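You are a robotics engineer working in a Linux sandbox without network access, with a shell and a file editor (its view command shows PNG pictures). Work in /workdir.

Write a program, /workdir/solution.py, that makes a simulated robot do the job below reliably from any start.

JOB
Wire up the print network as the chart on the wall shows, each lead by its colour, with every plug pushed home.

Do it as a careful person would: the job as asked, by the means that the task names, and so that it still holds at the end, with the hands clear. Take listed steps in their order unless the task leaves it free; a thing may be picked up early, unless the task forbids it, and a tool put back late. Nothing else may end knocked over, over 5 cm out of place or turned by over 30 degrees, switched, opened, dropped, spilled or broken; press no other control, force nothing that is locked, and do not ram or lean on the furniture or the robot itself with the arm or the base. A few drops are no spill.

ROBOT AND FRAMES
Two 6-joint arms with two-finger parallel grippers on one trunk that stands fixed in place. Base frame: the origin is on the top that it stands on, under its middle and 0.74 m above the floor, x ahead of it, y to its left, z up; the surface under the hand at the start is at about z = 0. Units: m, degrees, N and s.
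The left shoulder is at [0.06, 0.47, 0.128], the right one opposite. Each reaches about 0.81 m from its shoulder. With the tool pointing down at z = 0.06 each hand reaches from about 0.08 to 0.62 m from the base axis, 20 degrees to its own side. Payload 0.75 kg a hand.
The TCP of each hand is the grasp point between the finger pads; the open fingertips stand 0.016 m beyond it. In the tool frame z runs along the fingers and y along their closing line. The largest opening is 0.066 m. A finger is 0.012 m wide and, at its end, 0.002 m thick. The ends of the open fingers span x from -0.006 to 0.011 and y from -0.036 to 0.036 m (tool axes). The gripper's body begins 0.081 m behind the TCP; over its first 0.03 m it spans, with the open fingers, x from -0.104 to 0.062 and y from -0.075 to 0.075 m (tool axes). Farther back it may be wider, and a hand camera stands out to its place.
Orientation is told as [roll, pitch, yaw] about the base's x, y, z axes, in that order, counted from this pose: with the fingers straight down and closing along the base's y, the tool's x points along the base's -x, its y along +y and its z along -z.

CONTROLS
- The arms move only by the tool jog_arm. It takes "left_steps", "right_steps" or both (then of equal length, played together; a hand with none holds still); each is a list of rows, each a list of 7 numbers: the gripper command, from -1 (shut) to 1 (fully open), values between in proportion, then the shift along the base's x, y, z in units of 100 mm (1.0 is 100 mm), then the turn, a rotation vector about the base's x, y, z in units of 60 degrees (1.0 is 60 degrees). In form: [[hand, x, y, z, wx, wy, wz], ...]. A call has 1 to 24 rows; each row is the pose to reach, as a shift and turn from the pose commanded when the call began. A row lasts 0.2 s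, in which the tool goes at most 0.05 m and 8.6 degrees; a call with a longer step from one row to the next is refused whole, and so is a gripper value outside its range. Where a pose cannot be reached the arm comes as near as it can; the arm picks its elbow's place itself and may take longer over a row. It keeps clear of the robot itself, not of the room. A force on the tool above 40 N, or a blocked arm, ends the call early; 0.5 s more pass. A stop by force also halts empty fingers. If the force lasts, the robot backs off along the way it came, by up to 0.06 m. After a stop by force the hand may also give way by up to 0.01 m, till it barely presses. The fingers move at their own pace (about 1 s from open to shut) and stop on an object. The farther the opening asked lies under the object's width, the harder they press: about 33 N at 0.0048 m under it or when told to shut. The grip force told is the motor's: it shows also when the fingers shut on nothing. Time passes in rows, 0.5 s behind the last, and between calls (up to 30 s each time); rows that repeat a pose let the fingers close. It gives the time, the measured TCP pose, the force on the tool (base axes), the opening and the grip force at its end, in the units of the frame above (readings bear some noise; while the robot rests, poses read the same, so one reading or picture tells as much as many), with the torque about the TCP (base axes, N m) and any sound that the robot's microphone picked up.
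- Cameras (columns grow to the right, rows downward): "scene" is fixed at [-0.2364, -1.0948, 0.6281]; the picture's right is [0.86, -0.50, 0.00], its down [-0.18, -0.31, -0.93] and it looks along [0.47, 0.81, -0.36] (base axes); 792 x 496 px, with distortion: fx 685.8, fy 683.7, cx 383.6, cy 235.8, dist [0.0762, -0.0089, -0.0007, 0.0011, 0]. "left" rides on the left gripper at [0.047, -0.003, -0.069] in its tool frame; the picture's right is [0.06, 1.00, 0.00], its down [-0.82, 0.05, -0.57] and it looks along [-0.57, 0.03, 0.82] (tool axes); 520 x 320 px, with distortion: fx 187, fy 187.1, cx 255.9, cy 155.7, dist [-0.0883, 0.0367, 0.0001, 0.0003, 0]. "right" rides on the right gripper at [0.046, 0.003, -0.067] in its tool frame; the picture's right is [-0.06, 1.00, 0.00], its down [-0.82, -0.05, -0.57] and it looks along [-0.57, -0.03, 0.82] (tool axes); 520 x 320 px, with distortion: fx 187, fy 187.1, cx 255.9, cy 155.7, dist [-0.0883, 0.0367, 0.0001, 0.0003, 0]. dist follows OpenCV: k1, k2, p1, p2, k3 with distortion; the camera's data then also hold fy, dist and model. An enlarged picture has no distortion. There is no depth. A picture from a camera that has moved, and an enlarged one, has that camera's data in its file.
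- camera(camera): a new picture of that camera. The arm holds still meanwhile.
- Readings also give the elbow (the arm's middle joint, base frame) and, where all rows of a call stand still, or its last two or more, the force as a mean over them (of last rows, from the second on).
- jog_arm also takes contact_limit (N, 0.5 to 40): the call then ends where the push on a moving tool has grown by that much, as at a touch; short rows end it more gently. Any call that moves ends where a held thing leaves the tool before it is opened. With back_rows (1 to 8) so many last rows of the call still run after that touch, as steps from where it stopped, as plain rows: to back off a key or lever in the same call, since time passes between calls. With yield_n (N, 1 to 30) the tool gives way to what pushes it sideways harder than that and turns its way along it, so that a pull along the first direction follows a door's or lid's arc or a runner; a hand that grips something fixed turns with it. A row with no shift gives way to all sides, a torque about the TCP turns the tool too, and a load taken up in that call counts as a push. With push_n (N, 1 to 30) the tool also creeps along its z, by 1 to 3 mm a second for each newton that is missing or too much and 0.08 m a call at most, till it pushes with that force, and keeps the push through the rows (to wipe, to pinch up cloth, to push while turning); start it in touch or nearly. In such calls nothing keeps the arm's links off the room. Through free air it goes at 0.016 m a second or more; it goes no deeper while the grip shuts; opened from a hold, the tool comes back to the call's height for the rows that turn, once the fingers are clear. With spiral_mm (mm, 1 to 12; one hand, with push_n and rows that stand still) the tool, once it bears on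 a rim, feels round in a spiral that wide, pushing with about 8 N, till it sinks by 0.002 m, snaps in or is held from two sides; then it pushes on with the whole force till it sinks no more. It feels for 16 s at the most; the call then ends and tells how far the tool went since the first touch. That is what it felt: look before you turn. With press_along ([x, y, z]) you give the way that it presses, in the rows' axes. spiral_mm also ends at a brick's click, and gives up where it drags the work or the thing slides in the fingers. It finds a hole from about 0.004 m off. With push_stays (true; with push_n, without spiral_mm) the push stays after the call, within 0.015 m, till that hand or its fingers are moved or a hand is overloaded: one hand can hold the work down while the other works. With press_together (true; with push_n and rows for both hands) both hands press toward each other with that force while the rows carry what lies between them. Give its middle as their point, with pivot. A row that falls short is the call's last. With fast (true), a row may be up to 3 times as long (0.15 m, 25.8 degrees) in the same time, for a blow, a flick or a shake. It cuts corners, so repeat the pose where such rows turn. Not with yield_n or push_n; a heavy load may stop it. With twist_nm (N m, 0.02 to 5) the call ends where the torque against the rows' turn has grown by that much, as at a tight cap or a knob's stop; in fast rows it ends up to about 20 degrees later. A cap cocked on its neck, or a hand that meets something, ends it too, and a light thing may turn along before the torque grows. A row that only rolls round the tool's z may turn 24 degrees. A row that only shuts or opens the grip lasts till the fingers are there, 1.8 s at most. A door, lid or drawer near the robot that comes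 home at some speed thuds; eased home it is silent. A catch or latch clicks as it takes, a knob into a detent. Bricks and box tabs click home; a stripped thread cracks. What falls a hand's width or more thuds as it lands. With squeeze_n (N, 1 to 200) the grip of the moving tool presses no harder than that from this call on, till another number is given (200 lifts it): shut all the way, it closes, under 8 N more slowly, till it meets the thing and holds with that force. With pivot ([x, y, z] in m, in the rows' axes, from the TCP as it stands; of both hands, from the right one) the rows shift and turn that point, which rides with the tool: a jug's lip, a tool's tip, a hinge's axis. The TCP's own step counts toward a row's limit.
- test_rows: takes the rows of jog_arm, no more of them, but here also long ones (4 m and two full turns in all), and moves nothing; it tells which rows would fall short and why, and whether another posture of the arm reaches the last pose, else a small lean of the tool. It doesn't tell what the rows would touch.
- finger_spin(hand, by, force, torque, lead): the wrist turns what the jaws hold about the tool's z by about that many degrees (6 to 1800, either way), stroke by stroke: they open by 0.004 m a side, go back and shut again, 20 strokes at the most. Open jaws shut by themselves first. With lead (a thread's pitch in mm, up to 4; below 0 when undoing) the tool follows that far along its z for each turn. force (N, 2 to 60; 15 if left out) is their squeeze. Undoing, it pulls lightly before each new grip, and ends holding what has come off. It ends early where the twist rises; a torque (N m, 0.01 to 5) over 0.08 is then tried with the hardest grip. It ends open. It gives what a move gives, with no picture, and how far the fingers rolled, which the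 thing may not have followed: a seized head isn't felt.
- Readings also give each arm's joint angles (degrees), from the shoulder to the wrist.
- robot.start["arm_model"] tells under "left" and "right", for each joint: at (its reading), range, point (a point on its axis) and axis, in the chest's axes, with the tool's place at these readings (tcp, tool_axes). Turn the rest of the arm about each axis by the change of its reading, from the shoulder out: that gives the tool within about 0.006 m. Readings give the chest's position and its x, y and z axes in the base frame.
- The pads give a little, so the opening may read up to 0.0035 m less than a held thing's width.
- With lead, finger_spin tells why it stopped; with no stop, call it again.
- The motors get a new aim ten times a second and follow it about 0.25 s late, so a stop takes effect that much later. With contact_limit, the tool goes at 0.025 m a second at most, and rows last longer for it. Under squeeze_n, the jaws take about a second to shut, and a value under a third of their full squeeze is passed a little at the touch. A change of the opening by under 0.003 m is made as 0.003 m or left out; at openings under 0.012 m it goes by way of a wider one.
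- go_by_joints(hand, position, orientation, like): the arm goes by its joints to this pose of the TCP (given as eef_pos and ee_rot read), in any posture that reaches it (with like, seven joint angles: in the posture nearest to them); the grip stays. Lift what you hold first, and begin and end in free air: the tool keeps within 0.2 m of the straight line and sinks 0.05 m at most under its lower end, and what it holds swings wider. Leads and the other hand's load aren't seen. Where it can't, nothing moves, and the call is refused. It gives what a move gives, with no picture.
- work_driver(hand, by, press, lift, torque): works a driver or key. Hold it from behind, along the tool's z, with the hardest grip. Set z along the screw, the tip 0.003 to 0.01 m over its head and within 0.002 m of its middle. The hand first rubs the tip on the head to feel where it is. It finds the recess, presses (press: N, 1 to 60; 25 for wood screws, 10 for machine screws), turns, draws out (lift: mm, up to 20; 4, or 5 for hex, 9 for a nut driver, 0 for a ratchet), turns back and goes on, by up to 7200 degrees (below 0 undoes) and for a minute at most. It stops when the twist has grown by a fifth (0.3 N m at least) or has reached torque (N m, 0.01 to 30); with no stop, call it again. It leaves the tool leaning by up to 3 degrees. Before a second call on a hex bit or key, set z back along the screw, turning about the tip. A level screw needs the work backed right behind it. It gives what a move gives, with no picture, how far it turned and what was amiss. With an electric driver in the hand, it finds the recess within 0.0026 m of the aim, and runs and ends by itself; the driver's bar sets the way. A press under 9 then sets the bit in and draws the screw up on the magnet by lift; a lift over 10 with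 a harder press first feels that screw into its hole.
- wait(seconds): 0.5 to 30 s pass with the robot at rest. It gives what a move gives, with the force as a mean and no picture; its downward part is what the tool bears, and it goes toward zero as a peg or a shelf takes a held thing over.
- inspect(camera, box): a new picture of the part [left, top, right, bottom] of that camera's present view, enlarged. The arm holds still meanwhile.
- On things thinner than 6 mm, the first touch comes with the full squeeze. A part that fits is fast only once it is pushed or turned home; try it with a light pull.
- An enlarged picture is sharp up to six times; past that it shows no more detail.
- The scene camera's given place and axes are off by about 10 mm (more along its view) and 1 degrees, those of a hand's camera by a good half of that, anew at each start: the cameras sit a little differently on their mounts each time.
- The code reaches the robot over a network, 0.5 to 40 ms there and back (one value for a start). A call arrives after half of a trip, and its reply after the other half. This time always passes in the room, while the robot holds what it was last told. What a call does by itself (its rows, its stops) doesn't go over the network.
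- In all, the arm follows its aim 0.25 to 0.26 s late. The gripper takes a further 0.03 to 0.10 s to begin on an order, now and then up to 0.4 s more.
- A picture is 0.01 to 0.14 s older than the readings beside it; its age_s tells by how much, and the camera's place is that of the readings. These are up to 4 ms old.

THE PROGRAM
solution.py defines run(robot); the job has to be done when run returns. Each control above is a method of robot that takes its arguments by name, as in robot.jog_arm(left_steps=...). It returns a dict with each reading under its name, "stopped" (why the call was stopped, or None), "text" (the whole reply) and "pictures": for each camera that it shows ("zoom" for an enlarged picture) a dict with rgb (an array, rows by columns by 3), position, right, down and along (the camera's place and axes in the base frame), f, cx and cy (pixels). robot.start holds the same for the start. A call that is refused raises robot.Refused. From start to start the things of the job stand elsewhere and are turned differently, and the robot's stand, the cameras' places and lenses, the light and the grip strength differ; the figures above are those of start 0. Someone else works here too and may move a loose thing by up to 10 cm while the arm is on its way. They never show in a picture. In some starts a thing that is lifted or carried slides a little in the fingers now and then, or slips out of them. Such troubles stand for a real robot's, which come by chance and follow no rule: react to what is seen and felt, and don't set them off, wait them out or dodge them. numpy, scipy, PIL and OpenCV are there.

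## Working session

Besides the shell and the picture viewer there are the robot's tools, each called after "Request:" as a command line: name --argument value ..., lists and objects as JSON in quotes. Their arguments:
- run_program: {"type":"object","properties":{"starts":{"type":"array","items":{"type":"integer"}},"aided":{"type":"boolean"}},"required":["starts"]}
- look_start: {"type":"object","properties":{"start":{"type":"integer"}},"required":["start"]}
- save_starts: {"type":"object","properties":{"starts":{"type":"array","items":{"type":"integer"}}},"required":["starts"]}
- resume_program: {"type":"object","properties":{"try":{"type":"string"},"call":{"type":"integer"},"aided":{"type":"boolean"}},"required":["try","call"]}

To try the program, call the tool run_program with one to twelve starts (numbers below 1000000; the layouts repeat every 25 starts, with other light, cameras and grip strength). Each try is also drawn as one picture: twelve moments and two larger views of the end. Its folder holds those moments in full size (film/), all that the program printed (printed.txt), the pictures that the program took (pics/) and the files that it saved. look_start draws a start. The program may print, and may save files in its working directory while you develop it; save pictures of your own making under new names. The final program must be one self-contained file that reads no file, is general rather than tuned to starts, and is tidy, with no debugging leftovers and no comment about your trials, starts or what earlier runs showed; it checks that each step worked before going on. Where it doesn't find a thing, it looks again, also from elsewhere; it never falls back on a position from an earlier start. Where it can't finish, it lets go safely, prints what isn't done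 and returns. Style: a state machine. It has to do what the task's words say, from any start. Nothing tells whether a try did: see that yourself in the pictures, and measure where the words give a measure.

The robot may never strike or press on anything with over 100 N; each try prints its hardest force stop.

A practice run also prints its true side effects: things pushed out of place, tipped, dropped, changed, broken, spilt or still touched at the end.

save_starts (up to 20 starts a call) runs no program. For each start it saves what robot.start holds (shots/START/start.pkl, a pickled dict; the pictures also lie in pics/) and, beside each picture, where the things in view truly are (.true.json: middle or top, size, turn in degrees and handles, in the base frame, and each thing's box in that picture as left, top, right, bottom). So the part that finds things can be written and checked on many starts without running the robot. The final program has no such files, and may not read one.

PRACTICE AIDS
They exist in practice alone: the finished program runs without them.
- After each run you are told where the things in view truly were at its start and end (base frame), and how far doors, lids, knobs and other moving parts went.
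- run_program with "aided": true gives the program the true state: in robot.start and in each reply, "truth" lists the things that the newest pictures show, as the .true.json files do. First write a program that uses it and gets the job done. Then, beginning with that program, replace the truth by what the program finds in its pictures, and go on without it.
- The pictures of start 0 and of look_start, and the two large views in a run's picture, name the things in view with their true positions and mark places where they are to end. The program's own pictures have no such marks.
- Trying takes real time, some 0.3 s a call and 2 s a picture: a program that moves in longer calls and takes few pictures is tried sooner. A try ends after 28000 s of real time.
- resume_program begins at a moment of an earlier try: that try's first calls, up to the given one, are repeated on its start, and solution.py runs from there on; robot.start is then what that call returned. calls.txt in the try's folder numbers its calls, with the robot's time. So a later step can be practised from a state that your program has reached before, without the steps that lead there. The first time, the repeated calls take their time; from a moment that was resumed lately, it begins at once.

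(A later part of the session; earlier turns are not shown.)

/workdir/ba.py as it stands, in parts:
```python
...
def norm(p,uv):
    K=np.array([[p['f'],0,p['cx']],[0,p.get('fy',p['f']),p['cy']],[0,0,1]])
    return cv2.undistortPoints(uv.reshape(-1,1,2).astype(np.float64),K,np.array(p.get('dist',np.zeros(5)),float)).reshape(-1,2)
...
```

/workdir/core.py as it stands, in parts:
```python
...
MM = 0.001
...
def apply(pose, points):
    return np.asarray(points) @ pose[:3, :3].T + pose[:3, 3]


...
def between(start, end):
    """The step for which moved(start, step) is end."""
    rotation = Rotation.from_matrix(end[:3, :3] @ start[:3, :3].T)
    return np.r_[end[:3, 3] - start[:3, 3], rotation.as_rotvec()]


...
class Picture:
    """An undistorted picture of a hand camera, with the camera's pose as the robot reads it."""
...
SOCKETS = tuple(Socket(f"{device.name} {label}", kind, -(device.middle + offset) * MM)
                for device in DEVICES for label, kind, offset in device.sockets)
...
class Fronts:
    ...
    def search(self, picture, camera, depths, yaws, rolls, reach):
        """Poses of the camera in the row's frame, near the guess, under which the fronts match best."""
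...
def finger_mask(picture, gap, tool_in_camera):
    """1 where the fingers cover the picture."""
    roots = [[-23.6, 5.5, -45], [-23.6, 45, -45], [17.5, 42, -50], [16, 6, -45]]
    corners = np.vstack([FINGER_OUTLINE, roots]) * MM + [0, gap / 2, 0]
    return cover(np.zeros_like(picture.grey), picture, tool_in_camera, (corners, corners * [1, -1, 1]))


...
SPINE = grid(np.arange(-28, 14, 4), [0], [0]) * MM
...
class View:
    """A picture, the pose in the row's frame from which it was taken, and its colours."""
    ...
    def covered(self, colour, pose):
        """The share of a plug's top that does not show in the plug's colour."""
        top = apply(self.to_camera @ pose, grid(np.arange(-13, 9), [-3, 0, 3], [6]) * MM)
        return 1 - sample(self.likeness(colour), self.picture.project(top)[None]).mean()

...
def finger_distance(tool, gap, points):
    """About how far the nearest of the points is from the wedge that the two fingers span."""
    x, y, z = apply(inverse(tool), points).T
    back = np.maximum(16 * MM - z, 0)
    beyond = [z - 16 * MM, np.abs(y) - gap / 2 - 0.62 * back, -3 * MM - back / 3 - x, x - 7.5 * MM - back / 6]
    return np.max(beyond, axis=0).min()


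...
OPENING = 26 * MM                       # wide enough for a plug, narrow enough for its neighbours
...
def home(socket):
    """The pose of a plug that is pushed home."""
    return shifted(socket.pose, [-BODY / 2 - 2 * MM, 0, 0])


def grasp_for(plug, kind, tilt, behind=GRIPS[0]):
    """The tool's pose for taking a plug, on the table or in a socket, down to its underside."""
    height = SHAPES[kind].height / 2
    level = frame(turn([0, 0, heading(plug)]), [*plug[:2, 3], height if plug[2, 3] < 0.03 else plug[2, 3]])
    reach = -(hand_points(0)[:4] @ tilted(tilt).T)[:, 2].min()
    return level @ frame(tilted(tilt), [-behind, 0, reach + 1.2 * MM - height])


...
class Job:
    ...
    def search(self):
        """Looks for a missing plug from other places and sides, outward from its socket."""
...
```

View /workdir/v/a.png

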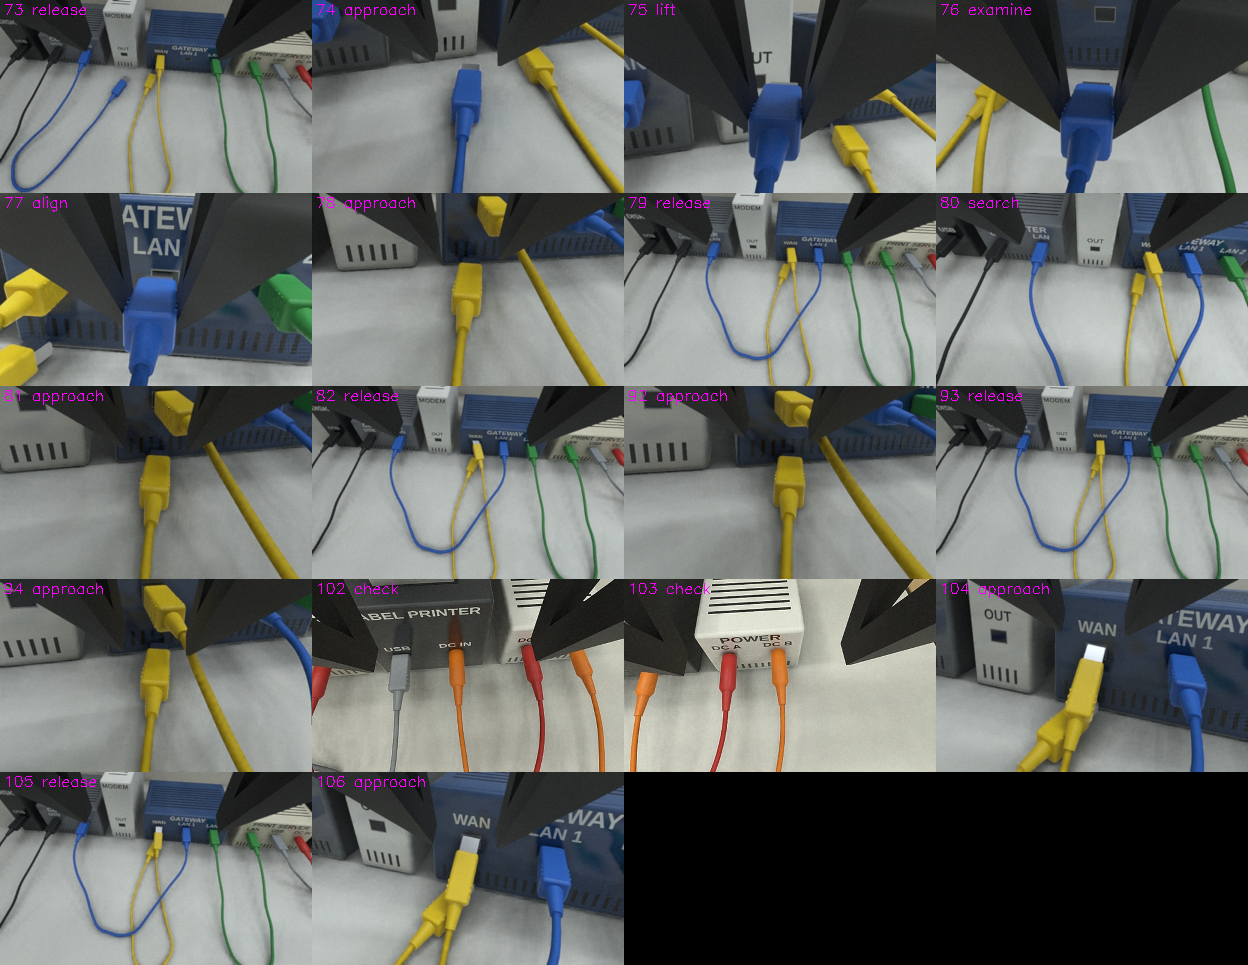

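```bash
cd /workdir && cat > t4.py <<'E'
from dev import *
import glob,re
rows=[]
for d in sorted(glob.glob('runs/03[247]_*')):
    L,_=pickle.load(open(d+'/pics.pkl','rb')); T=open(d+'/log.txt').read().split('\n==')[1:]
    for t in T:
        m=re.search(r'pic (\d+) [^\n]*\n(?:    INSOCKET[^\n]*\n)?  grasp #(\d+)',t)
        if not m: continue
        tilt=int(re.search(r'(left|right) (-?\d+)',t)[2]); p=L[int(m[1])]; k=p['task']
        if k['plug'][2,3]>0.03: continue
        g=grasp_for(k['plug'],k['kind'],tilt)
        dist=min([finger_distance(g,OPENING,apply(home(SOCKETS[i]),SPINE-[15*MM,0,0])) for i in p['seated']],default=1)*1e3
        body=min([finger_distance(g,OPENING,apply(home(SOCKETS[i]),SPINE)) for i in p['seated']],default=1)*1e3
        P=Picture(p); V=View(P,p['cam'],finger_mask(P,p['gap'],p['tic']))
        near=[f[2] for f in p['fits'] if np.linalg.norm(f[2][:3,3]-k['plug'][:3,3])<0.012]; pose=min(near,key=lambda f:np.linalg.norm(between(f,k['plug'])/[1,1,1,9,9,9])) if near else k['plug']
        cov=V.covered(k['colour'],pose)
        sb=re.search(r'SETBACK (\w+) .*?Setback ([^\n]*)->',t); c=re.search(r'covered (\S+)',t)
        rows.append((dist,body,cov,d[5:],m[2],k['colour'],tilt,(k['plug'][:2,3]*1e3).round(),c and c[1],sb and sb[1]+':'+sb[2][:30],'POP' if 'heard: pop' in t else ''))
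print(len(rows))
for r in sorted(rows,key=lambda r:r[0]):
    if r[0]<12: print('%.1f %.1f cov %.2f'%r[:3],*r[3:])
print()
for r in sorted(rows,key=lambda r:-r[2]):
    if r[0]>=12 and (r[2]>0.12 or r[9] or r[8] and float(r[8])>0.15): print('%.0f %.0f cov %.2f'%r[:3],*r[3:])
E
python3 t4.py
```

```text
335
-17.5 -3.4 cov 0.00 037_start19 417 yellow 40 [-33.  64.] None grasp:something is in the hand's way 
-16.6 -1.2 cov 0.00 037_start22 358 blue 30 [-42. 147.] 0.00 examine:the plug has slid too far in t 
-16.3 -10.1 cov 0.00 037_start19 433 yellow 30 [-33.  58.] None grasp:something is in the hand's way POP
-16.1 -13.1 cov 0.00 037_start19 425 yellow 25 [-33.  58.] None grasp:something is in the hand's way 
-16.1 -15.5 cov 0.02 032_start12 401 grey 30 [ -23. -170.] None grasp:stopped in row 3 (right hand): POP
-15.5 -4.5 cov 0.00 037_start19 366 yellow 30 [-36.  72.] None grasp:something is in the hand's way 
-15.5 -11.2 cov 0.00 037_start19 377 yellow 30 [-31.  63.] None grasp:stopped in row 3 (left hand):  POP
-15.5 -12.4 cov 0.01 034_start10 154 black 25 [-37. 195.] 0.30 lift:a cord is caught between the f 
-15.0 0.5 cov 0.00 037_start22 349 blue 30 [-45. 149.] None grasp:something is in the hand's way 
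-12.4 -5.1 cov 0.00 037_start21 252 red 30 [ -37. -316.] 0.00 None 
-9.7 -6.3 cov 0.00 037_start18 265 red 30 [ -34. -311.] 0.00 None 
-3.3 0.6 cov 0.00 037_start16 253 grey 30 [ -43. -182.] 0.00 None 
-2.8 -3.3 cov 0.00 032_start12 424 grey 30 [ -20. -165.] None grasp:stopped in row 4 (right hand): 
-2.3 1.9 cov 0.00 034_start10 190 red 30 [ -35. -302.] 0.00 None 
-2.0 1.1 cov 0.00 032_start14 201 red 30 [ -39. -306.] 0.00 None 
-1.7 4.0 cov 0.00 037_start24 276 grey 30 [ -32. -173.] 0.00 None 
-1.5 3.7 cov 0.00 034_start10 409 yellow 30 [-39.  43.] 0.00 None 
-0.7 11.5 cov 0.16 034_start13 343 red 30 [ -70. -276.] 0.48 lift:a cord is caught between the f 
-0.7 7.1 cov 0.00 032_start0 240 yellow 30 [-51.  98.] 0.00 None 
-0.1 12.6 cov 0.00 037_start15 320 red 30 [ -78. -316.] 0.00 None 
0.4 5.1 cov 0.00 037_start23 359 yellow 30 [-41.  96.] 0.00 None 
1.8 15.1 cov 0.00 034_start6 206 red 30 [ -54. -306.] 0.00 None 
2.0 16.7 cov 0.00 034_start5 317 orange 25 [ -76. -382.] 0.00 None 
2.3 10.2 cov 0.00 034_start7 129 blue 35 [-37. 150.] 0.00 None 
3.6 0.3 cov 0.00 032_start12 434 grey 25 [ -19. -163.] 0.00 None 
3.9 9.8 cov 0.00 034_start6 186 orange 30 [ -49. -420.] 0.00 None 
5.0 7.7 cov 0.00 034_start4 285 green 30 [-45. -96.] 0.00 None 
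7.0 18.9 cov 0.00 032_start12 228 blue 30 [-57. 171.] 0.00 None 
7.4 6.6 cov 0.00 037_start22 327 yellow 25 [-28.  14.] 0.00 None 
7.4 11.6 cov 0.00 037_start22 279 blue 20 [-30. 206.] 0.00 None 
8.1 17.8 cov 0.00 032_start12 335 grey 20 [ -37. -206.] None grasp:stopped in row 3 (right hand): 
8.2 18.0 cov 0.00 032_start12 361 grey 20 [ -37. -206.] None grasp:stopped in row 3 (right hand): 
8.3 18.0 cov 0.00 032_start12 344 grey 20 [ -37. -206.] None grasp:stopped in row 3 (right hand): 
8.3 12.6 cov 0.00 034_start7 226 green 30 [-43. -96.] 0.00 None 
8.4 21.8 cov 0.00 037_start24 109 black 30 [-55. 295.] 0.00 None 
8.4 18.1 cov 0.00 032_start12 353 grey 20 [ -37. -206.] None grasp:stopped in row 3 (right hand): 
8.4 21.8 cov 0.00 034_start9 267 green 50 [-55. -92.] 0.17 None 
8.4 23.5 cov 0.00 037_start15 343 grey 35 [ -63. -207.] 0.18 None 
8.4 18.2 cov 0.00 032_start12 326 grey 20 [ -37. -206.] None grasp:stopped in row 3 (right hand): 
8.8 22.1 cov 0.00 032_start0 282 grey 45 [ -55. -199.] 0.00 None 
8.9 23.0 cov 0.00 034_start13 321 grey 45 [ -59. -209.] 0.01 None 
9.2 22.3 cov 0.00 034_start7 295 red 50 [ -58. -297.] 0.02 None 
9.2 13.3 cov 0.00 032_start0 306 grey 20 [ -39. -153.] 0.00 None 
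9.5 23.6 cov 0.00 037_start24 230 blue 40 [-63. 135.] 0.00 None 
10.0 24.7 cov 0.00 032_start0 398 green 30 [-58. -36.] 0.00 None 
10.1 23.2 cov 0.00 032_start12 299 grey 30 [ -52. -158.] 0.00 None 
10.2 18.9 cov 0.00 037_start15 217 yellow 30 [-56. 110.] 0.00 None 
11.2 15.4 cov 0.00 034_start5 337 grey 30 [ -57. -221.] 0.10 None 
11.3 25.9 cov 0.00 037_start22 91 red 30 [ -57. -303.] 0.00 None 
11.4 14.9 cov 0.00 032_start12 275 black 25 [-56. 288.] 0.00 None 

19 34 cov 0.44 034_start9 229 yellow 30 [-72.  25.] 0.55 lift:a cord is caught between the f 
12 25 cov 0.28 037_start21 272 grey 30 [ -95. -251.] 0.01 examine:the plug has slid too far in t 
65 81 cov 0.02 034_start4 339 blue 30 [-157.  111.] None grasp:the fingers don't hold the plu 
37 50 cov 0.00 034_start10 315 black 20 [-87. 234.] 0.24 None 
66 76 cov 0.00 034_start9 291 grey 30 [-125. -135.] 0.30 lift:a cord is caught between the f 
73 86 cov 0.00 034_start9 350 red 30 [-157. -385.] None grasp:stopped in row 2 (right hand): 
54 60 cov 0.00 037_start15 240 grey 30 [ -53. -152.] 0.26 None 
83 91 cov 0.00 037_start16 93 blue 40 [-163.  310.] None grasp:something is in the hand's way 
16 26 cov 0.00 037_start17 274 blue 30 [-62. 154.] 0.00 examine:the plug has slid too far in t 
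32 34 cov 0.00 037_start19 531 yellow 30 [-30.  68.] None grasp:something is in the hand's way 
30 33 cov 0.00 037_start19 541 yellow 40 [-29.  66.] 0.00 examine:the plug has slid too far in t 
29 42 cov 0.00 037_start21 334 blue 25 [-117.  100.] None grasp:the fingers don't hold the plu 
```

```bash
cd /workdir && wc -l src/* && cat src/70_job*
```

```text
  166 src/10_geom.py
   47 src/20_font.py
  208 src/30_row.py
   52 src/35_fingers.py
  296 src/40_plugs.py
   37 src/45_chart.py
  398 src/50_arm.py
  635 src/70_job.py
 1839 total


# ---------------------------------------------------------------------------------------------
# The job
# ---------------------------------------------------------------------------------------------

WIDE, NEAR, CLOSE = 320, 260, 220       # widths of the enlarged pictures, in the camera's pixels
OPENING = 26 * MM                       # wide enough for a plug, narrow enough for its neighbours
HOVER = 45 * MM
GRIPS = np.array([4, 4, -1, 8]) * MM    # grasp points behind a plug's middle, for one try after another
TILTS = (30, 30, 40, 25)                # of the hand, likewise
AIMS = np.array([0.7, 0.7, 2.7, -1.3]) * MM         # heights above a socket's middle, likewise
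PUSHES = ((10, 0, 0), (17, 0, 0), (18, 2, 0), (18, -2, 0), (18, 0, 1.5), (18, 0, -1.5),     # N, pitch, yaw
          (23, 3, 0), (23, -3, 0), (23, 0, 2.5), (23, 0, -2.5), (27, 1.5, 0), (27, -1.5, 0))
MOST_SETBACKS = 9                       # for one socket, or for all that belongs to no socket
MOST_SEARCHES = 8                       # for one lead
SURVEY = [(-0.11, y) for y in (-0.38, -0.16, 0.06, 0.27)]


def heading(pose):
    return np.arctan2(pose[1, 0], pose[0, 0])


def backed(tool, distance):
    return tool @ frame(origin=(0, 0, -distance))


def home(socket):
    """The pose of a plug that is pushed home."""
    return shifted(socket.pose, [-BODY / 2 - 2 * MM, 0, 0])


def grasp_for(plug, kind, tilt, behind=GRIPS[0]):
    """The tool's pose for taking a plug, on the table or in a socket, down to its underside."""
    height = SHAPES[kind].height / 2
    level = frame(turn([0, 0, heading(plug)]), [*plug[:2, 3], height if plug[2, 3] < 0.03 else plug[2, 3]])
    reach = -(hand_points(0)[:4] @ tilted(tilt).T)[:, 2].min()
    return level @ frame(tilted(tilt), [-behind, 0, reach + 1.2 * MM - height])


def crowding(tool, sockets):
    """From 0 to 1: how much the plugs in these sockets are in the way of the open fingers."""
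    distances = [finger_distance(tool, OPENING, apply(home(socket), SPINE - [15 * MM, 0, 0])) for socket in sockets]
    return ramp(min(distances, default=1), 12 * MM, 0)


@dataclass
class Task:
    """One plug on its way into one socket."""
    colour: str
    socket: Socket
    plug: Plug
    arm: Arm
    tilt: float
    direct: bool = True         # if not, it first has to be laid down somewhere handier
    latched: bool = False       # it has snapped in before and was only drawn out a little, so it won't snap again
    run_up: float = 0           # how far behind it the fingers come down
    held: np.ndarray = None     # its pose in the tool's frame
    entries: int = 0

    @property
    def kind(self):
        return self.socket.kind

    @property
    def shape(self):
        return SHAPES[self.kind]

    @property
    def gripped(self):
        return self.arm.opening == 0 and -3.5 * MM < self.arm.gap - self.shape.width < 1.5 * MM

    @property
    def shade(self):
        """The name of the colour that the plug shows between the fingers."""
        return self.colour.replace("grey", "shaded grey")

    @property
    def is_home(self):
        return "snap" in self.arm.heard or (self.latched and self.tip[0] > self.shape.nose_length - 0.5 * MM)

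    @property
    def backward(self):
        """The level direction from the plug, as it was last seen, toward its cord."""
        return -unit(self.plug.pose[:3, 0] * [1, 1, 0])

    @property
    def tip_in_tool(self):
        return apply(self.held, self.shape.tip)

    @property
    def tip(self):
        """Where the plug's tip is, from the middle of the socket's mouth."""
        return apply(self.arm.tool, self.tip_in_tool) - self.socket.pose[:3, 3]

    def tool_at(self, depth, aside=(0, 0), pitch=0, yaw=0):
        """The tool's pose at which the plug's tip is this deep in its socket."""
        tip = self.socket.pose @ frame(turn([0, pitch * DEG, yaw * DEG]), [depth, *aside])
        return tip @ frame(origin=-self.shape.tip) @ inverse(self.held)

    def check_grip(self):
        if not self.gripped:
            raise Setback("the fingers don't hold the plug")

    def is_well_held(self):
        """Whether the fingers have the middle of the plug's body, so that a push won't turn it in them."""
        fingertips = apply(inverse(self.held), hand_points(0)[:4])
        pitch = np.arcsin((tilted(self.tilt) @ self.held[:3, 0])[2])
        return -7 * MM < fingertips[:, 0].mean() < 10 * MM and fingertips[:, 2].min() < 0 and abs(pitch) < 14 * DEG

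    def press(self, force, pitch=0, yaw=0):
        goal = self.tool_at(self.tip[0] + np.sign(force) * MM, self.tip[1:], pitch, yaw)
        return self.arm.press(goal, self.tip_in_tool, force)


class Job:
    """The state machine. Each state is a method that returns the next state, or None at the end."""

    def __init__(self, robot):
        self.troubles = Setback, robot.Refused
        self.left, self.right = Arm(robot, "left"), Arm(robot, "right")
        self.working = None
        self.calibrated = []
        self.wiring = {}                                    # socket: colour
        self.loose = {colour: [] for colour in COLOURS}     # the plugs on the table
        self.proud = {}                                     # socket: a plug that is in it, but not home
        self.seated = set()
        self.checked = set()
        self.setbacks = Counter()
        self.failed_checks = Counter()
        self.searches = Counter()
        self.task = None

    def run(self, state):
        while state is not None:
            try:
                state = self.step(state)
            except self.troubles as trouble:
                state = self.after_setback(state, trouble)

    def step(self, state):
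        return state()

    def after_setback(self, state, trouble):
        task = self.task
        print(f"{state.__name__}{f' ({task.socket.name})' if task else ''}: {trouble}")
        if state == self.finish:
            return None
        self.setbacks[task and task.socket] += 1
        if self.setbacks[None] > MOST_SETBACKS:
            return self.finish
        if task is None or state == self.release:
            self.task = None
            return self.choose
        lost = task.arm.gap < 2 * MM
        if lost and state in (self.enter, self.push, self.withdraw):
            self.proud[task.socket] = Plug(home(task.socket), 0)
        if lost or task.held is None or state == self.put_down:
            return self.release
        return self.withdraw if state in (self.enter, self.push) else self.put_down

    # Looking

    def park(self, arm):
        arm.travel(inverse(arm.calibration.row()) @ frame(tilted(0), [0.34, 0.42 * arm.side, 0.21]))

    def use(self, arm):
        if self.working is not arm:
            self.park(self.left if arm is self.right else self.right)
            self.working = arm
        return arm

    def look(self, target, width, held=(), sockets=()):
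        """A view from where the working arm is. It shows no plugged-in plug but those in `sockets`."""
        def hulls(among):
            return [hull for socket in among for hull in SHAPES[socket.kind].hulls(home(socket))]

        return self.working.look(target, width, hulls({*self.seated, *self.proud} - {*sockets}),
                                 [*held, *hulls(sockets)])

    def face(self, target, distance, below, tilts, yaws=(0, 20, -20, 40, -40)):
        """Turns a hand's camera on the target. Returns whether an arm could."""
        arms = [self.left, self.right] if target[1] > -0.06 else [self.right, self.left]
        if abs(target[1] + 0.06) < 0.08:
            arms.sort(key=lambda arm: arm is not self.working)
        for arm in arms:
            pose = arm.viewpoint(target, distance, below, tilts, yaws)
            if pose is not None:
                with suppress(Unreachable):
                    self.use(arm).travel(pose, FULL_GAP)
                    return True
        return False

    def open_sockets(self, colour):
        return [socket for socket in SOCKETS
                if self.wiring[socket] == colour and socket not in self.seated and socket not in self.proud]

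    def missing(self):
        """The open sockets of the leads that have a plug whose place is not known."""
        return [socket for colour, plugs in self.loose.items() for socket in self.open_sockets(colour)
                if len(plugs) < len(self.open_sockets(colour)) and self.setbacks[socket] < MOST_SETBACKS]

    def note_plugs(self, view, colour):
        """Brings the list of a colour's loose plugs up to date, and returns the ones in view."""
        sockets = self.open_sockets(colour)
        least = 0.35 if all(self.searches[socket] < 4 for socket in sockets) else 0.22
        seen = view.loose_plugs(colour, sockets[0].kind, least)[:len(sockets)] if sockets else []
        kept = [plug for plug in self.loose[colour] if not view.shows_plug(plug.pose)
                and all(separation(plug.pose, other.pose) > 12 * MM for other in seen)]
        self.loose[colour] = sorted(seen + kept, key=lambda plug: -plug.score - 0.25 * (plug in seen))[:len(sockets)]
        return seen

    def look_at_table(self, x, y, distances=(0.33, 0.28), yaws=(0, 20, -20, 40, -40)):
        if any(self.face(np.array([x, y, 0]), distance, 24, (10, 0, -10, 20), yaws) for distance in distances):
            view = self.look(np.array([x + 0.02, y, 0]), WIDE)
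            for colour in COLOURS:
                self.note_plugs(view, colour)

    def look_at_held(self):
        expected = self.task.arm.tool @ self.task.held
        return self.look(apply(expected, [5 * MM, 0, 5 * MM]), CLOSE, held=self.task.shape.hulls(expected))

    def find_held(self, pitches, reach):
        """Fits the plug in the hand to a new picture. Returns its pose in the tool's frame, how well
        that matches, and how well the pose known so far matches."""
        task, arm, view = self.task, self.task.arm, self.look_at_held()
        expected = arm.tool @ task.held
        poses = [expected @ frame(turn([0, pitch * DEG, 0])) for pitch in pitches]
        shifts = grid(np.arange(-reach, reach + 1), [0], np.arange(-reach, reach + 1)) * MM @ expected[:3, :3].T
        lead = task.shade, task.kind
        start, best = view.best_match(*lead, poses, shifts)
        near, score = view.best_match(*lead, poses[:1], shifts[np.abs(shifts).max(axis=1) < 3.5 * MM])
        start, prior = (near, expected) if score > best - 0.08 else (start, start)
        pose = view.refine(*lead, start, prior, spread(np.array([2, 0.4, 1.5]), np.array([0.7, 2.5, 0.7])))
        return inverse(arm.tool) @ pose, view.match(*lead, pose)[0], view.match(*lead, expected)[0]

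    def find_in_socket(self, view, socket):
        colour = self.wiring[socket]
        poses = [socket.pose @ frame(turn([0, 0, yaw * DEG])) @ inverse(socket.pose) @ home(socket)
                 for yaw in (0, 6, -6, 12, -12, 19, -19)]
        start, _ = view.best_match(colour, socket.kind, poses, grid(np.arange(-12, 3.1, 0.5), [0], [0]) * MM)
        pose = view.refine(colour, socket.kind, start, start, spread(np.array([2, 0.7, 0.3]), 1))
        return Plug(pose, view.match(colour, socket.kind, pose)[0])

    # Planning

    def way(self, plug, socket):
        """The arm and the tilt that best take a plug at this pose to a socket, or None."""
        options, liked = [], TILTS[self.setbacks[socket] % len(TILTS)]
        for arm in (self.left, self.right):
            for tilt in sorted(range(15, 51, 5), key=lambda tilt: abs(tilt - liked - 1)):
                end = grasp_for(home(socket), socket.kind, tilt)
                ease = arm.ease_at(end, OPENING)
                if ease > 0.3:
                    ease = min(ease, 0.3 + arm.ease_at(shifted(end, [-0.05, 0, 0.02]), OPENING))
                if ease > 0.3:
                    ease = min(ease, 0.2 + self.ease_of_pick(arm, plug, socket.kind, tilt))
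                if ease > 0.3:
                    options.append((ease - abs(tilt - liked) / 60 + 0.1 * (arm is self.working), arm, tilt))
                if ease >= 1:
                    break
        return max(options, key=lambda option: option[0])[1:] if options else None

    def ease_of_pick(self, arm, plug, kind, tilt):
        grasp = grasp_for(plug, kind, tilt)
        return min(1 - 0.8 * crowding(grasp, self.seated),
                   *(arm.ease_at(pose, OPENING) for pose in (grasp, backed(grasp, HOVER))))

    def cord_from(self, socket, plug=None):
        """About where the cord hangs and lies, as far as it rests on this plug being in this socket."""
        colour = self.wiring[socket]
        seated = [home(other) for other in self.seated - {socket} if self.wiring[other] == colour]
        loose = [other.pose for other in self.loose[colour] if other is not plug]
        course = cord_course(home(socket), [*seated, *loose, home(socket)][0])
        return np.vstack([apply(home(socket), SPINE)[:, :2], course if seated else course[:len(course) // 2]])

    def handy_spot(self, task, near):
        """A free place on the table, near a point, from which a plug can go to its socket."""
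        others = [plug.pose for plugs in self.loose.values() for plug in plugs]
        cords = [self.cord_from(socket) for socket in self.seated]
        spots = [frame(turn([0, 0, yaw * DEG]), [x, near[1] + y, task.shape.height / 2])
                 for x, y, yaw in grid([-0.09, -0.12, -0.15, -0.18], np.arange(-0.15, 0.16, 0.015), [0, 20, -20])]

        def cost(spot):
            taken = sum(ramp(separation(spot, other), 0.035, 0.015) for other in others)
            taken += max((ramp(distance_to_grip(cord, spot), 0.035, 0.012) for cord in cords), default=0)
            taken += ramp(separation(spot, task.plug.pose), 0.025, 0.01) / 3
            return taken + 3 * abs(spot[1, 3] - near[1]) + abs(spot[0, 3] + 0.1) + abs(heading(spot)) / 5

        return next((spot for spot in sorted(spots, key=cost)
                     if self.ease_of_pick(task.arm, spot, task.kind, task.tilt) > 0.3 and self.way(spot, task.socket)), None)

    def task_for(self, plug, socket):
        colour, way = self.wiring[socket], self.way(plug.pose, socket)
        if way is not None:
            under = any(distance_to_grip(self.cord_from(other), plug.pose) < 0.011
                        for other in self.seated if self.wiring[other] == colour)
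            return Task(colour, socket, plug, *way, direct=socket in self.proud or not under,
                        latched=socket in self.proud and self.failed_checks[socket] in (1, 3))
        picks = [(self.ease_of_pick(arm, plug.pose, socket.kind, tilt) - abs(tilt - 15) / 100, arm, tilt)
                 for arm in (self.left, self.right) for tilt in range(-20, 61, 10)]
        ease, arm, tilt = max(picks, key=lambda pick: pick[0])
< truncated lines 313-348 >
...) if searches > 1 else ():
            self.task = self.task_for(plug, socket)
            if self.task is not None:
                return self.approach
        if searches < MOST_SEARCHES:
            return self.search
        return self.check if self.seated - self.checked else self.finish

    def calibrate(self):
        """Finds where one hand's camera sits, and where the row is as that arm reads it."""
        arm = self.use(self.right if self.calibrated else self.left)
        calibration, tries = arm.calibration, self.setbacks[None]
        base = inverse(calibration.row())
        arm.travel(base @ frame(tilted(-10, 15 * (tries % 3) * arm.side), [0.30 - 0.02 * (tries % 4), 0.22 * arm.side, 0.17]), 0.03)
        tool, share = fit_fingers(arm.picture(arm.tool[:3, 3], NEAR), arm.gap, arm.stated_mount)
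        if share < 0.6 - 0.05 * tries:
            raise Setback("the fingers' outline does not match")
        calibration.tool_in_camera, calibration.camera_in_tool = tool, inverse(tool)
        arm.travel(base @ frame(tilted(25), [0.33 - 0.02 * (tries % 2), (0.15 + 0.04 * (tries % 3)) * arm.side, 0.17]), FULL_GAP)
        if not self.look(apply(arm.camera, [0, -0.02, 0.1]), NEAR).landmarks:
            raise Setback("the devices are not in view")
        inner, outer = (0, 0.23) if arm is self.left else (-0.17, -0.43)
        landmarks = []
        for y, distance, tilts, yaws in ((inner, 0.16, (35, 25, 45), (0, 15, 30)), (outer, 0.17, (15, 25), (-15, 0)),
                                         (inner, 0.2, (25, 35, 15), (15, 30, 0))):
            pose = arm.viewpoint(np.array([0, y, 0.05]), distance, 3, tilts, yaws)
            if pose is not None:
                arm.travel(pose)
                landmarks.append(self.look(np.array([0, y, 0.04]), NEAR).landmarks)
        if sum(count > 300 for count in landmarks) < 2:
            arm.calibration = Calibration(arm.kinematics, arm.stated_mount)
            raise Setback("the fronts do not match")
        self.calibrated.append(arm)
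        return self.choose

    def read_chart(self):
        """Each hand reads its half of the chart, counting from its own end."""
        half, tries, colours = len(SOCKETS) // 2, self.setbacks[None], {}
        for arm, y in ((self.right, -0.27), (self.left, 0.15)):
            target = np.array([WALL, y + 0.03 * arm.side * (tries % 3), 0.33 + 0.04 * (0, 1, -1)[tries // 3 % 3]])
            poses = (arm.viewpoint(target, distance, 22, (75, 70, 65, 60, 55), (0, 15)) for distance in (0.41, 0.37, 0.33))
            pose = next((pose for pose in poses if pose is not None), None)
            if pose is None:
                raise Unreachable("no view of the chart")
            self.use(arm).travel(pose, FULL_GAP)
            view = self.look(target, WIDE)
            colours[arm] = terminal_colours(view.picture, view.camera)
        colours = colours[self.left][:half] + colours[self.right][-half:]
        if not is_wiring(colours):
            raise Setback(f"the chart reads as {colours}")
        self.wiring = dict(zip(SOCKETS, colours))
        return self.survey

    def survey(self):
        for spot in SURVEY[::-1]:
            self.look_at_table(*spot)
        return self.choose

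    def search(self):
        """Looks for a missing plug from other places and sides, outward from its socket."""
        socket = min(self.missing(), key=lambda socket: self.searches[socket])
        yaws = np.roll((0, 25, -25, 40, -40), -self.searches[socket])
        self.searches.update(self.open_sockets(self.wiring[socket]))
        spots = sorted(grid([-0.07, -0.18, -0.28], [0, 0.13, -0.13, 0.26, -0.26]),
                       key=lambda spot: np.hypot(spot[0] + 0.1, spot[1]))
        for x, y in spots:
            if socket in self.missing() and -0.56 < socket.y + y < 0.45:
                self.look_at_table(x, socket.y + y, (0.25,), yaws)
        return self.choose

    def grasp_pose(self):
        task = self.task
        return grasp_for(task.plug.pose, task.kind, task.tilt, GRIPS[self.setbacks[task.socket] % len(GRIPS)])

    def run_up(self, view):
        """How far behind the plug the fingers come down so as not to land on a cord."""
        fingers = grid([-5, 2, 9], [-15, -12, 12, 15], [0, 8, 16]) * MM

        def cost(distance):
            landing = shifted(self.grasp_pose(), self.task.backward * distance)
            return view.clutter(apply(landing, fingers)) + 2 * distance \
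                + (self.task.arm.ease_at(backed(landing, HOVER / 2)) < 0.1)

        return min((0, 0.012, 0.024, 0.036), key=cost)

    def approach(self):
        """Brings the open hand over the plug and makes sure, from close by, how it lies."""
        task, arm = self.task, self.use(self.task.arm)
        self.checked.clear()
        hover = backed(self.grasp_pose(), HOVER)
        arm.opening = OPENING
        arm.travel(arm.first_reachable(shifted(hover, [0, 0, 0.04]), hover))
        for _ in range(3):
            arm.move(backed(self.grasp_pose(), HOVER), rest=1)
            was = task.plug.pose
            view = self.look(was[:3, 3], NEAR, sockets={task.socket} & {*self.proud})
            if task.socket in self.proud:
                seen = [plug for plug in [self.find_in_socket(view, task.socket)] if plug.score > 0.3]
            else:
                seen = self.note_plugs(view, task.colour)
            task.plug = min(seen, key=lambda plug: np.linalg.norm(plug.pose[:3, 3] - was[:3, 3]), default=task.plug)
            change = between(was, task.plug.pose)
            change = max(np.linalg.norm(change[:2]) / (10 * MM), abs(change[5]) / (12 * DEG))
            if not seen or change > 3:
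                break
            if change < 1:
                task.run_up = 0 if task.socket in self.proud else self.run_up(view)
                return self.grasp
        self.proud.pop(task.socket, None)
        raise Setback("the plug is not where it was")

    def grasp(self):
        task, arm, goal = self.task, self.task.arm, self.grasp_pose()
        landing = shifted(goal, task.backward * task.run_up)
        for pose in [backed(landing, 18 * MM), *[landing] * (task.run_up > 0), *[goal] * 3]:
            arm.move(pose, stride=0.014, rest=1)
            if np.linalg.norm(between(arm.tool, pose)[:3] / [11 * MM, 11 * MM, 6.5 * MM]) > 1:
                raise Setback("something is in the hand's way")
            error = np.linalg.norm(between(arm.tool, goal)[:3] / [3.5 * MM, 3.5 * MM, 1.8 * MM])
            if error < 1:
                break
        if error > 3:
            raise Setback("the fingers don't get down beside the plug")
        arm.grip(0)
        task.check_grip()
        held = inverse(arm.tool) @ task.plug.pose
        axis = unit(held[:3, 0] * [1, 0, 1])
        task.held = frame(np.column_stack([axis, [0, 1, 0], np.cross(axis, [0, 1, 0])]), held[:3, 3] * [1, 0, 1])
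        self.loose[task.colour] = [plug for plug in self.loose[task.colour] if plug is not task.plug]
        return self.push if self.proud.pop(task.socket, None) else self.lift

    def lift(self):
        """Draws the plug back from under cords and plugged-in plugs before it goes up."""
        task, arm = self.task, self.task.arm
        start = arm.tool
        back = task.backward * np.clip(start[0, 3] + 0.09, 0.035, 0.07)
        high = arm.first_reachable(*(shifted(start, back * share + [0, 0, 0.055]) for share in (1, 0.6, 0.3)),
                                   backed(start, HOVER))
        low = shifted(high, [0, 0, start[2, 3] + 0.01 - high[2, 3]])
        arm.move(shifted(start, [0, 0, 0.006]), low, high, stride=0.015)
        task.check_grip()
        if not task.direct:
            return self.put_down
        if self.look_at_held().covered(task.shade, arm.tool @ task.held) > 0.28:
            raise Setback("a cord is caught between the fingers")
        return self.examine

    def examine(self):
        """Measures how the plug sits in the fingers, before its socket and against the bare table."""
        task, arm = self.task, self.task.arm
        before = task.tool_at(-0.08, (0, 0.018))
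        dipped = [moved(before, np.array([0, 0, 0, 0, dip * DEG, 0])) for dip in (22, 29, 36, 14, 7)]
        arm.travel(arm.first_reachable(*dipped, task.tool_at(-0.05, (0, 0.018))))
        task.check_grip()
        held, score, _ = self.find_held((0, -4, 4, -8, 8, -13, 13, -19, 19, -26, 26), 9)
        if score < 0.4:
            raise Setback("the plug does not show between the fingers")
        task.held = held
        if not task.is_well_held() or arm.ease_at(task.tool_at(task.shape.nose_length), OPENING) < 0:
            raise Setback("the plug has slid too far in the fingers")
        return self.align

    def align(self):
        """Brings the tip to the socket along the camera's line of sight, where a picture errs least."""
        task, arm = self.task, self.task.arm
        sight = (task.tool_at(0) @ inverse(arm.calibration.tool_in_camera))[:3, 3] - task.socket.pose[:3, 3]
        reach = unit(task.socket.pose[:2, 3] - arm.shoulder[:2])
        skid = 2 * MM * reach[0] * reach[1]         # an arm that pushes at a slant slides toward its own line

        def aside(depth):
            return sight[1:] / sight[0] * depth + [-skid, AIMS[task.entries]]

        arm.travel(task.tool_at(-0.04, aside(-0.04)))
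        arm.move(task.tool_at(-14 * MM, aside(-14 * MM)), stride=0.009, rest=1)
        task.check_grip()
        held, score, before = self.find_held((0, -4, 4, -8, 8, -13, 13), 6)
        if score > max(0.7, before + 0.2) and not task.entries:
            task.held = held
        for _ in range(8):
            depth = task.tip[0]
            if depth > -1.5 * MM or (depth > -3.5 * MM and np.linalg.norm(task.tip[1:] - aside(-MM)) < 0.8 * MM):
                break
            depth = min(0.55 * depth, -2 * MM)
            arm.edge_forward(task.tool_at(depth, aside(depth)), task.tip_in_tool)
        return self.enter

    def enter(self):
        task, arm = self.task, self.task.arm
        arm.heard.discard("snap")
        sank = arm.feel_for_hole(4 if task.entries else 3)
        task.check_grip()
        entered = (sank or task.tip[0] > 3 * MM) and np.linalg.norm(task.tip[1:]) < 6 * MM
        return self.push if entered or task.is_home else self.withdraw

    def push(self):
        """Pushes harder and harder, rocking the plug so that it can't jam, until it snaps home."""
        task, arm = self.task, self.task.arm
        start = task.tip
        for push in PUSHES:
            slid = np.abs(task.tip - start) > np.array([11, 4.5, 4.5]) * MM
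            if task.is_home or slid.any() or not task.gripped or task.press(*push):
                break
        is_home = task.is_home
        arm.relax()
        if not (is_home or task.is_home):
            return self.withdraw
        self.seated.add(task.socket)
        return self.release

    def withdraw(self):
        """Pulls the plug out for another try. One that sticks is let go, to be gripped anew."""
        task, arm = self.task, self.task.arm
        free, task.latched = max(3 * MM, task.tip[0] - 4 * MM), False
        for force in (-9, -16, -24):
            task.press(force)
            if task.tip[0] < free:
                break
        else:
            arm.relax()
            self.proud[task.socket] = Plug(home(task.socket), 0)
            self.setbacks[task.socket] += 1
            return self.release
        arm.move(task.tool_at(-0.04, (0, 0.01)), stride=0.012)
        task.check_grip()
        task.entries += 1
        if task.entries < len(AIMS):
            return self.examine
        self.setbacks[task.socket] += 1
        return self.put_down

    def put_down(self):
        task, arm = self.task, self.task.arm
        spot = self.handy_spot(task, arm.tool[:3, 3])
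        if spot is None:
            raise Setback("no place to lay the plug down")
        level = spot @ inverse(task.held)
        lowest = apply(level, hand_points(0)[:4])[:, 2].min()
        goals = shifted(level, [0, 0, max(2 * MM, 4 * MM - lowest)]), shifted(grasp_for(spot, task.kind, task.tilt), [0, 0, 2 * MM])
        goal = backed(arm.first_reachable(*(backed(goal, HOVER) for goal in goals)), -HOVER)
        arm.travel(backed(goal, HOVER))
        arm.move(goal, stride=0.012, rest=1)
        task.plug = Plug(spot, 0)
        self.setbacks[task.socket] += not task.direct
        return self.release

    def release(self):
        """Lets go and backs away, then looks how the plugs lie that this may have moved."""
        task, arm = self.task, self.task.arm
        places = [task.socket.y, *(plug.pose[1, 3] for plug in self.loose[task.colour])]
        if task.socket not in self.seated:
            places = [arm.tool[1, 3], task.plug.pose[1, 3]]
        arm.grip(OPENING)
        clear = backed(arm.tool, 0.035)
        arm.move(clear, arm.first_reachable(shifted(clear, [-0.02, 0, 0.04]), shifted(clear, [0, 0, 0.03]), clear), stride=0.015)
        self.task = None
        if self.open_sockets(task.colour):
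            self.look_at_table(-0.11, np.mean(places))
        return self.choose

    def check(self):
        """Looks from above whether the plugs of a few neighbouring sockets are home."""
        waiting = sorted(self.seated - self.checked, key=lambda socket: -socket.y)
        sockets = [socket for socket in waiting if waiting[0].y - socket.y < 0.14]
        target = np.array([-0.02, (sockets[0].y + sockets[-1].y) / 2, SOCKET_HEIGHT * MM])
        sightings = {socket: [] for socket in sockets}
        for distance, tilts in ((0.2, (0, 10, -10, 20)), (0.17, (15, 25, 5))):
            if self.face(target, distance, 16, tilts):
                view = self.look(target, NEAR, sockets=sockets)
                for socket in sockets:
                    plug = self.find_in_socket(view, socket)
                    sightings[socket].append(plug)
                    gap = -apply(plug.pose, [BODY / 2, 0, 0])[0]
                    if plug.score > 0.3 and gap < (1.9 + 0.4 * min(self.failed_checks[socket], 2)) * MM:
                        self.checked.add(socket)
            if self.checked.issuperset(sockets):
                break
        for socket in set(sockets) - self.checked:
            self.seated.remove(socket)
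            self.setbacks[socket] += 1
            self.failed_checks[socket] += 1
            plug = max(sightings[socket], key=lambda plug: plug.score, default=None)
            if plug and plug.score > 0.3:
                self.proud[socket] = plug
        return self.choose

    def finish(self):
        for socket in SOCKETS:
            if socket not in self.checked:
                print(f"Not done: no {self.wiring.get(socket, 'known')} plug is home in {socket.name}.")
        for arm in (self.left, self.right):
            if arm.opening < OPENING:
                arm.grip(OPENING)
            self.park(arm)


def run(robot):
    job = Job(robot)
    job.run(job.choose)
```

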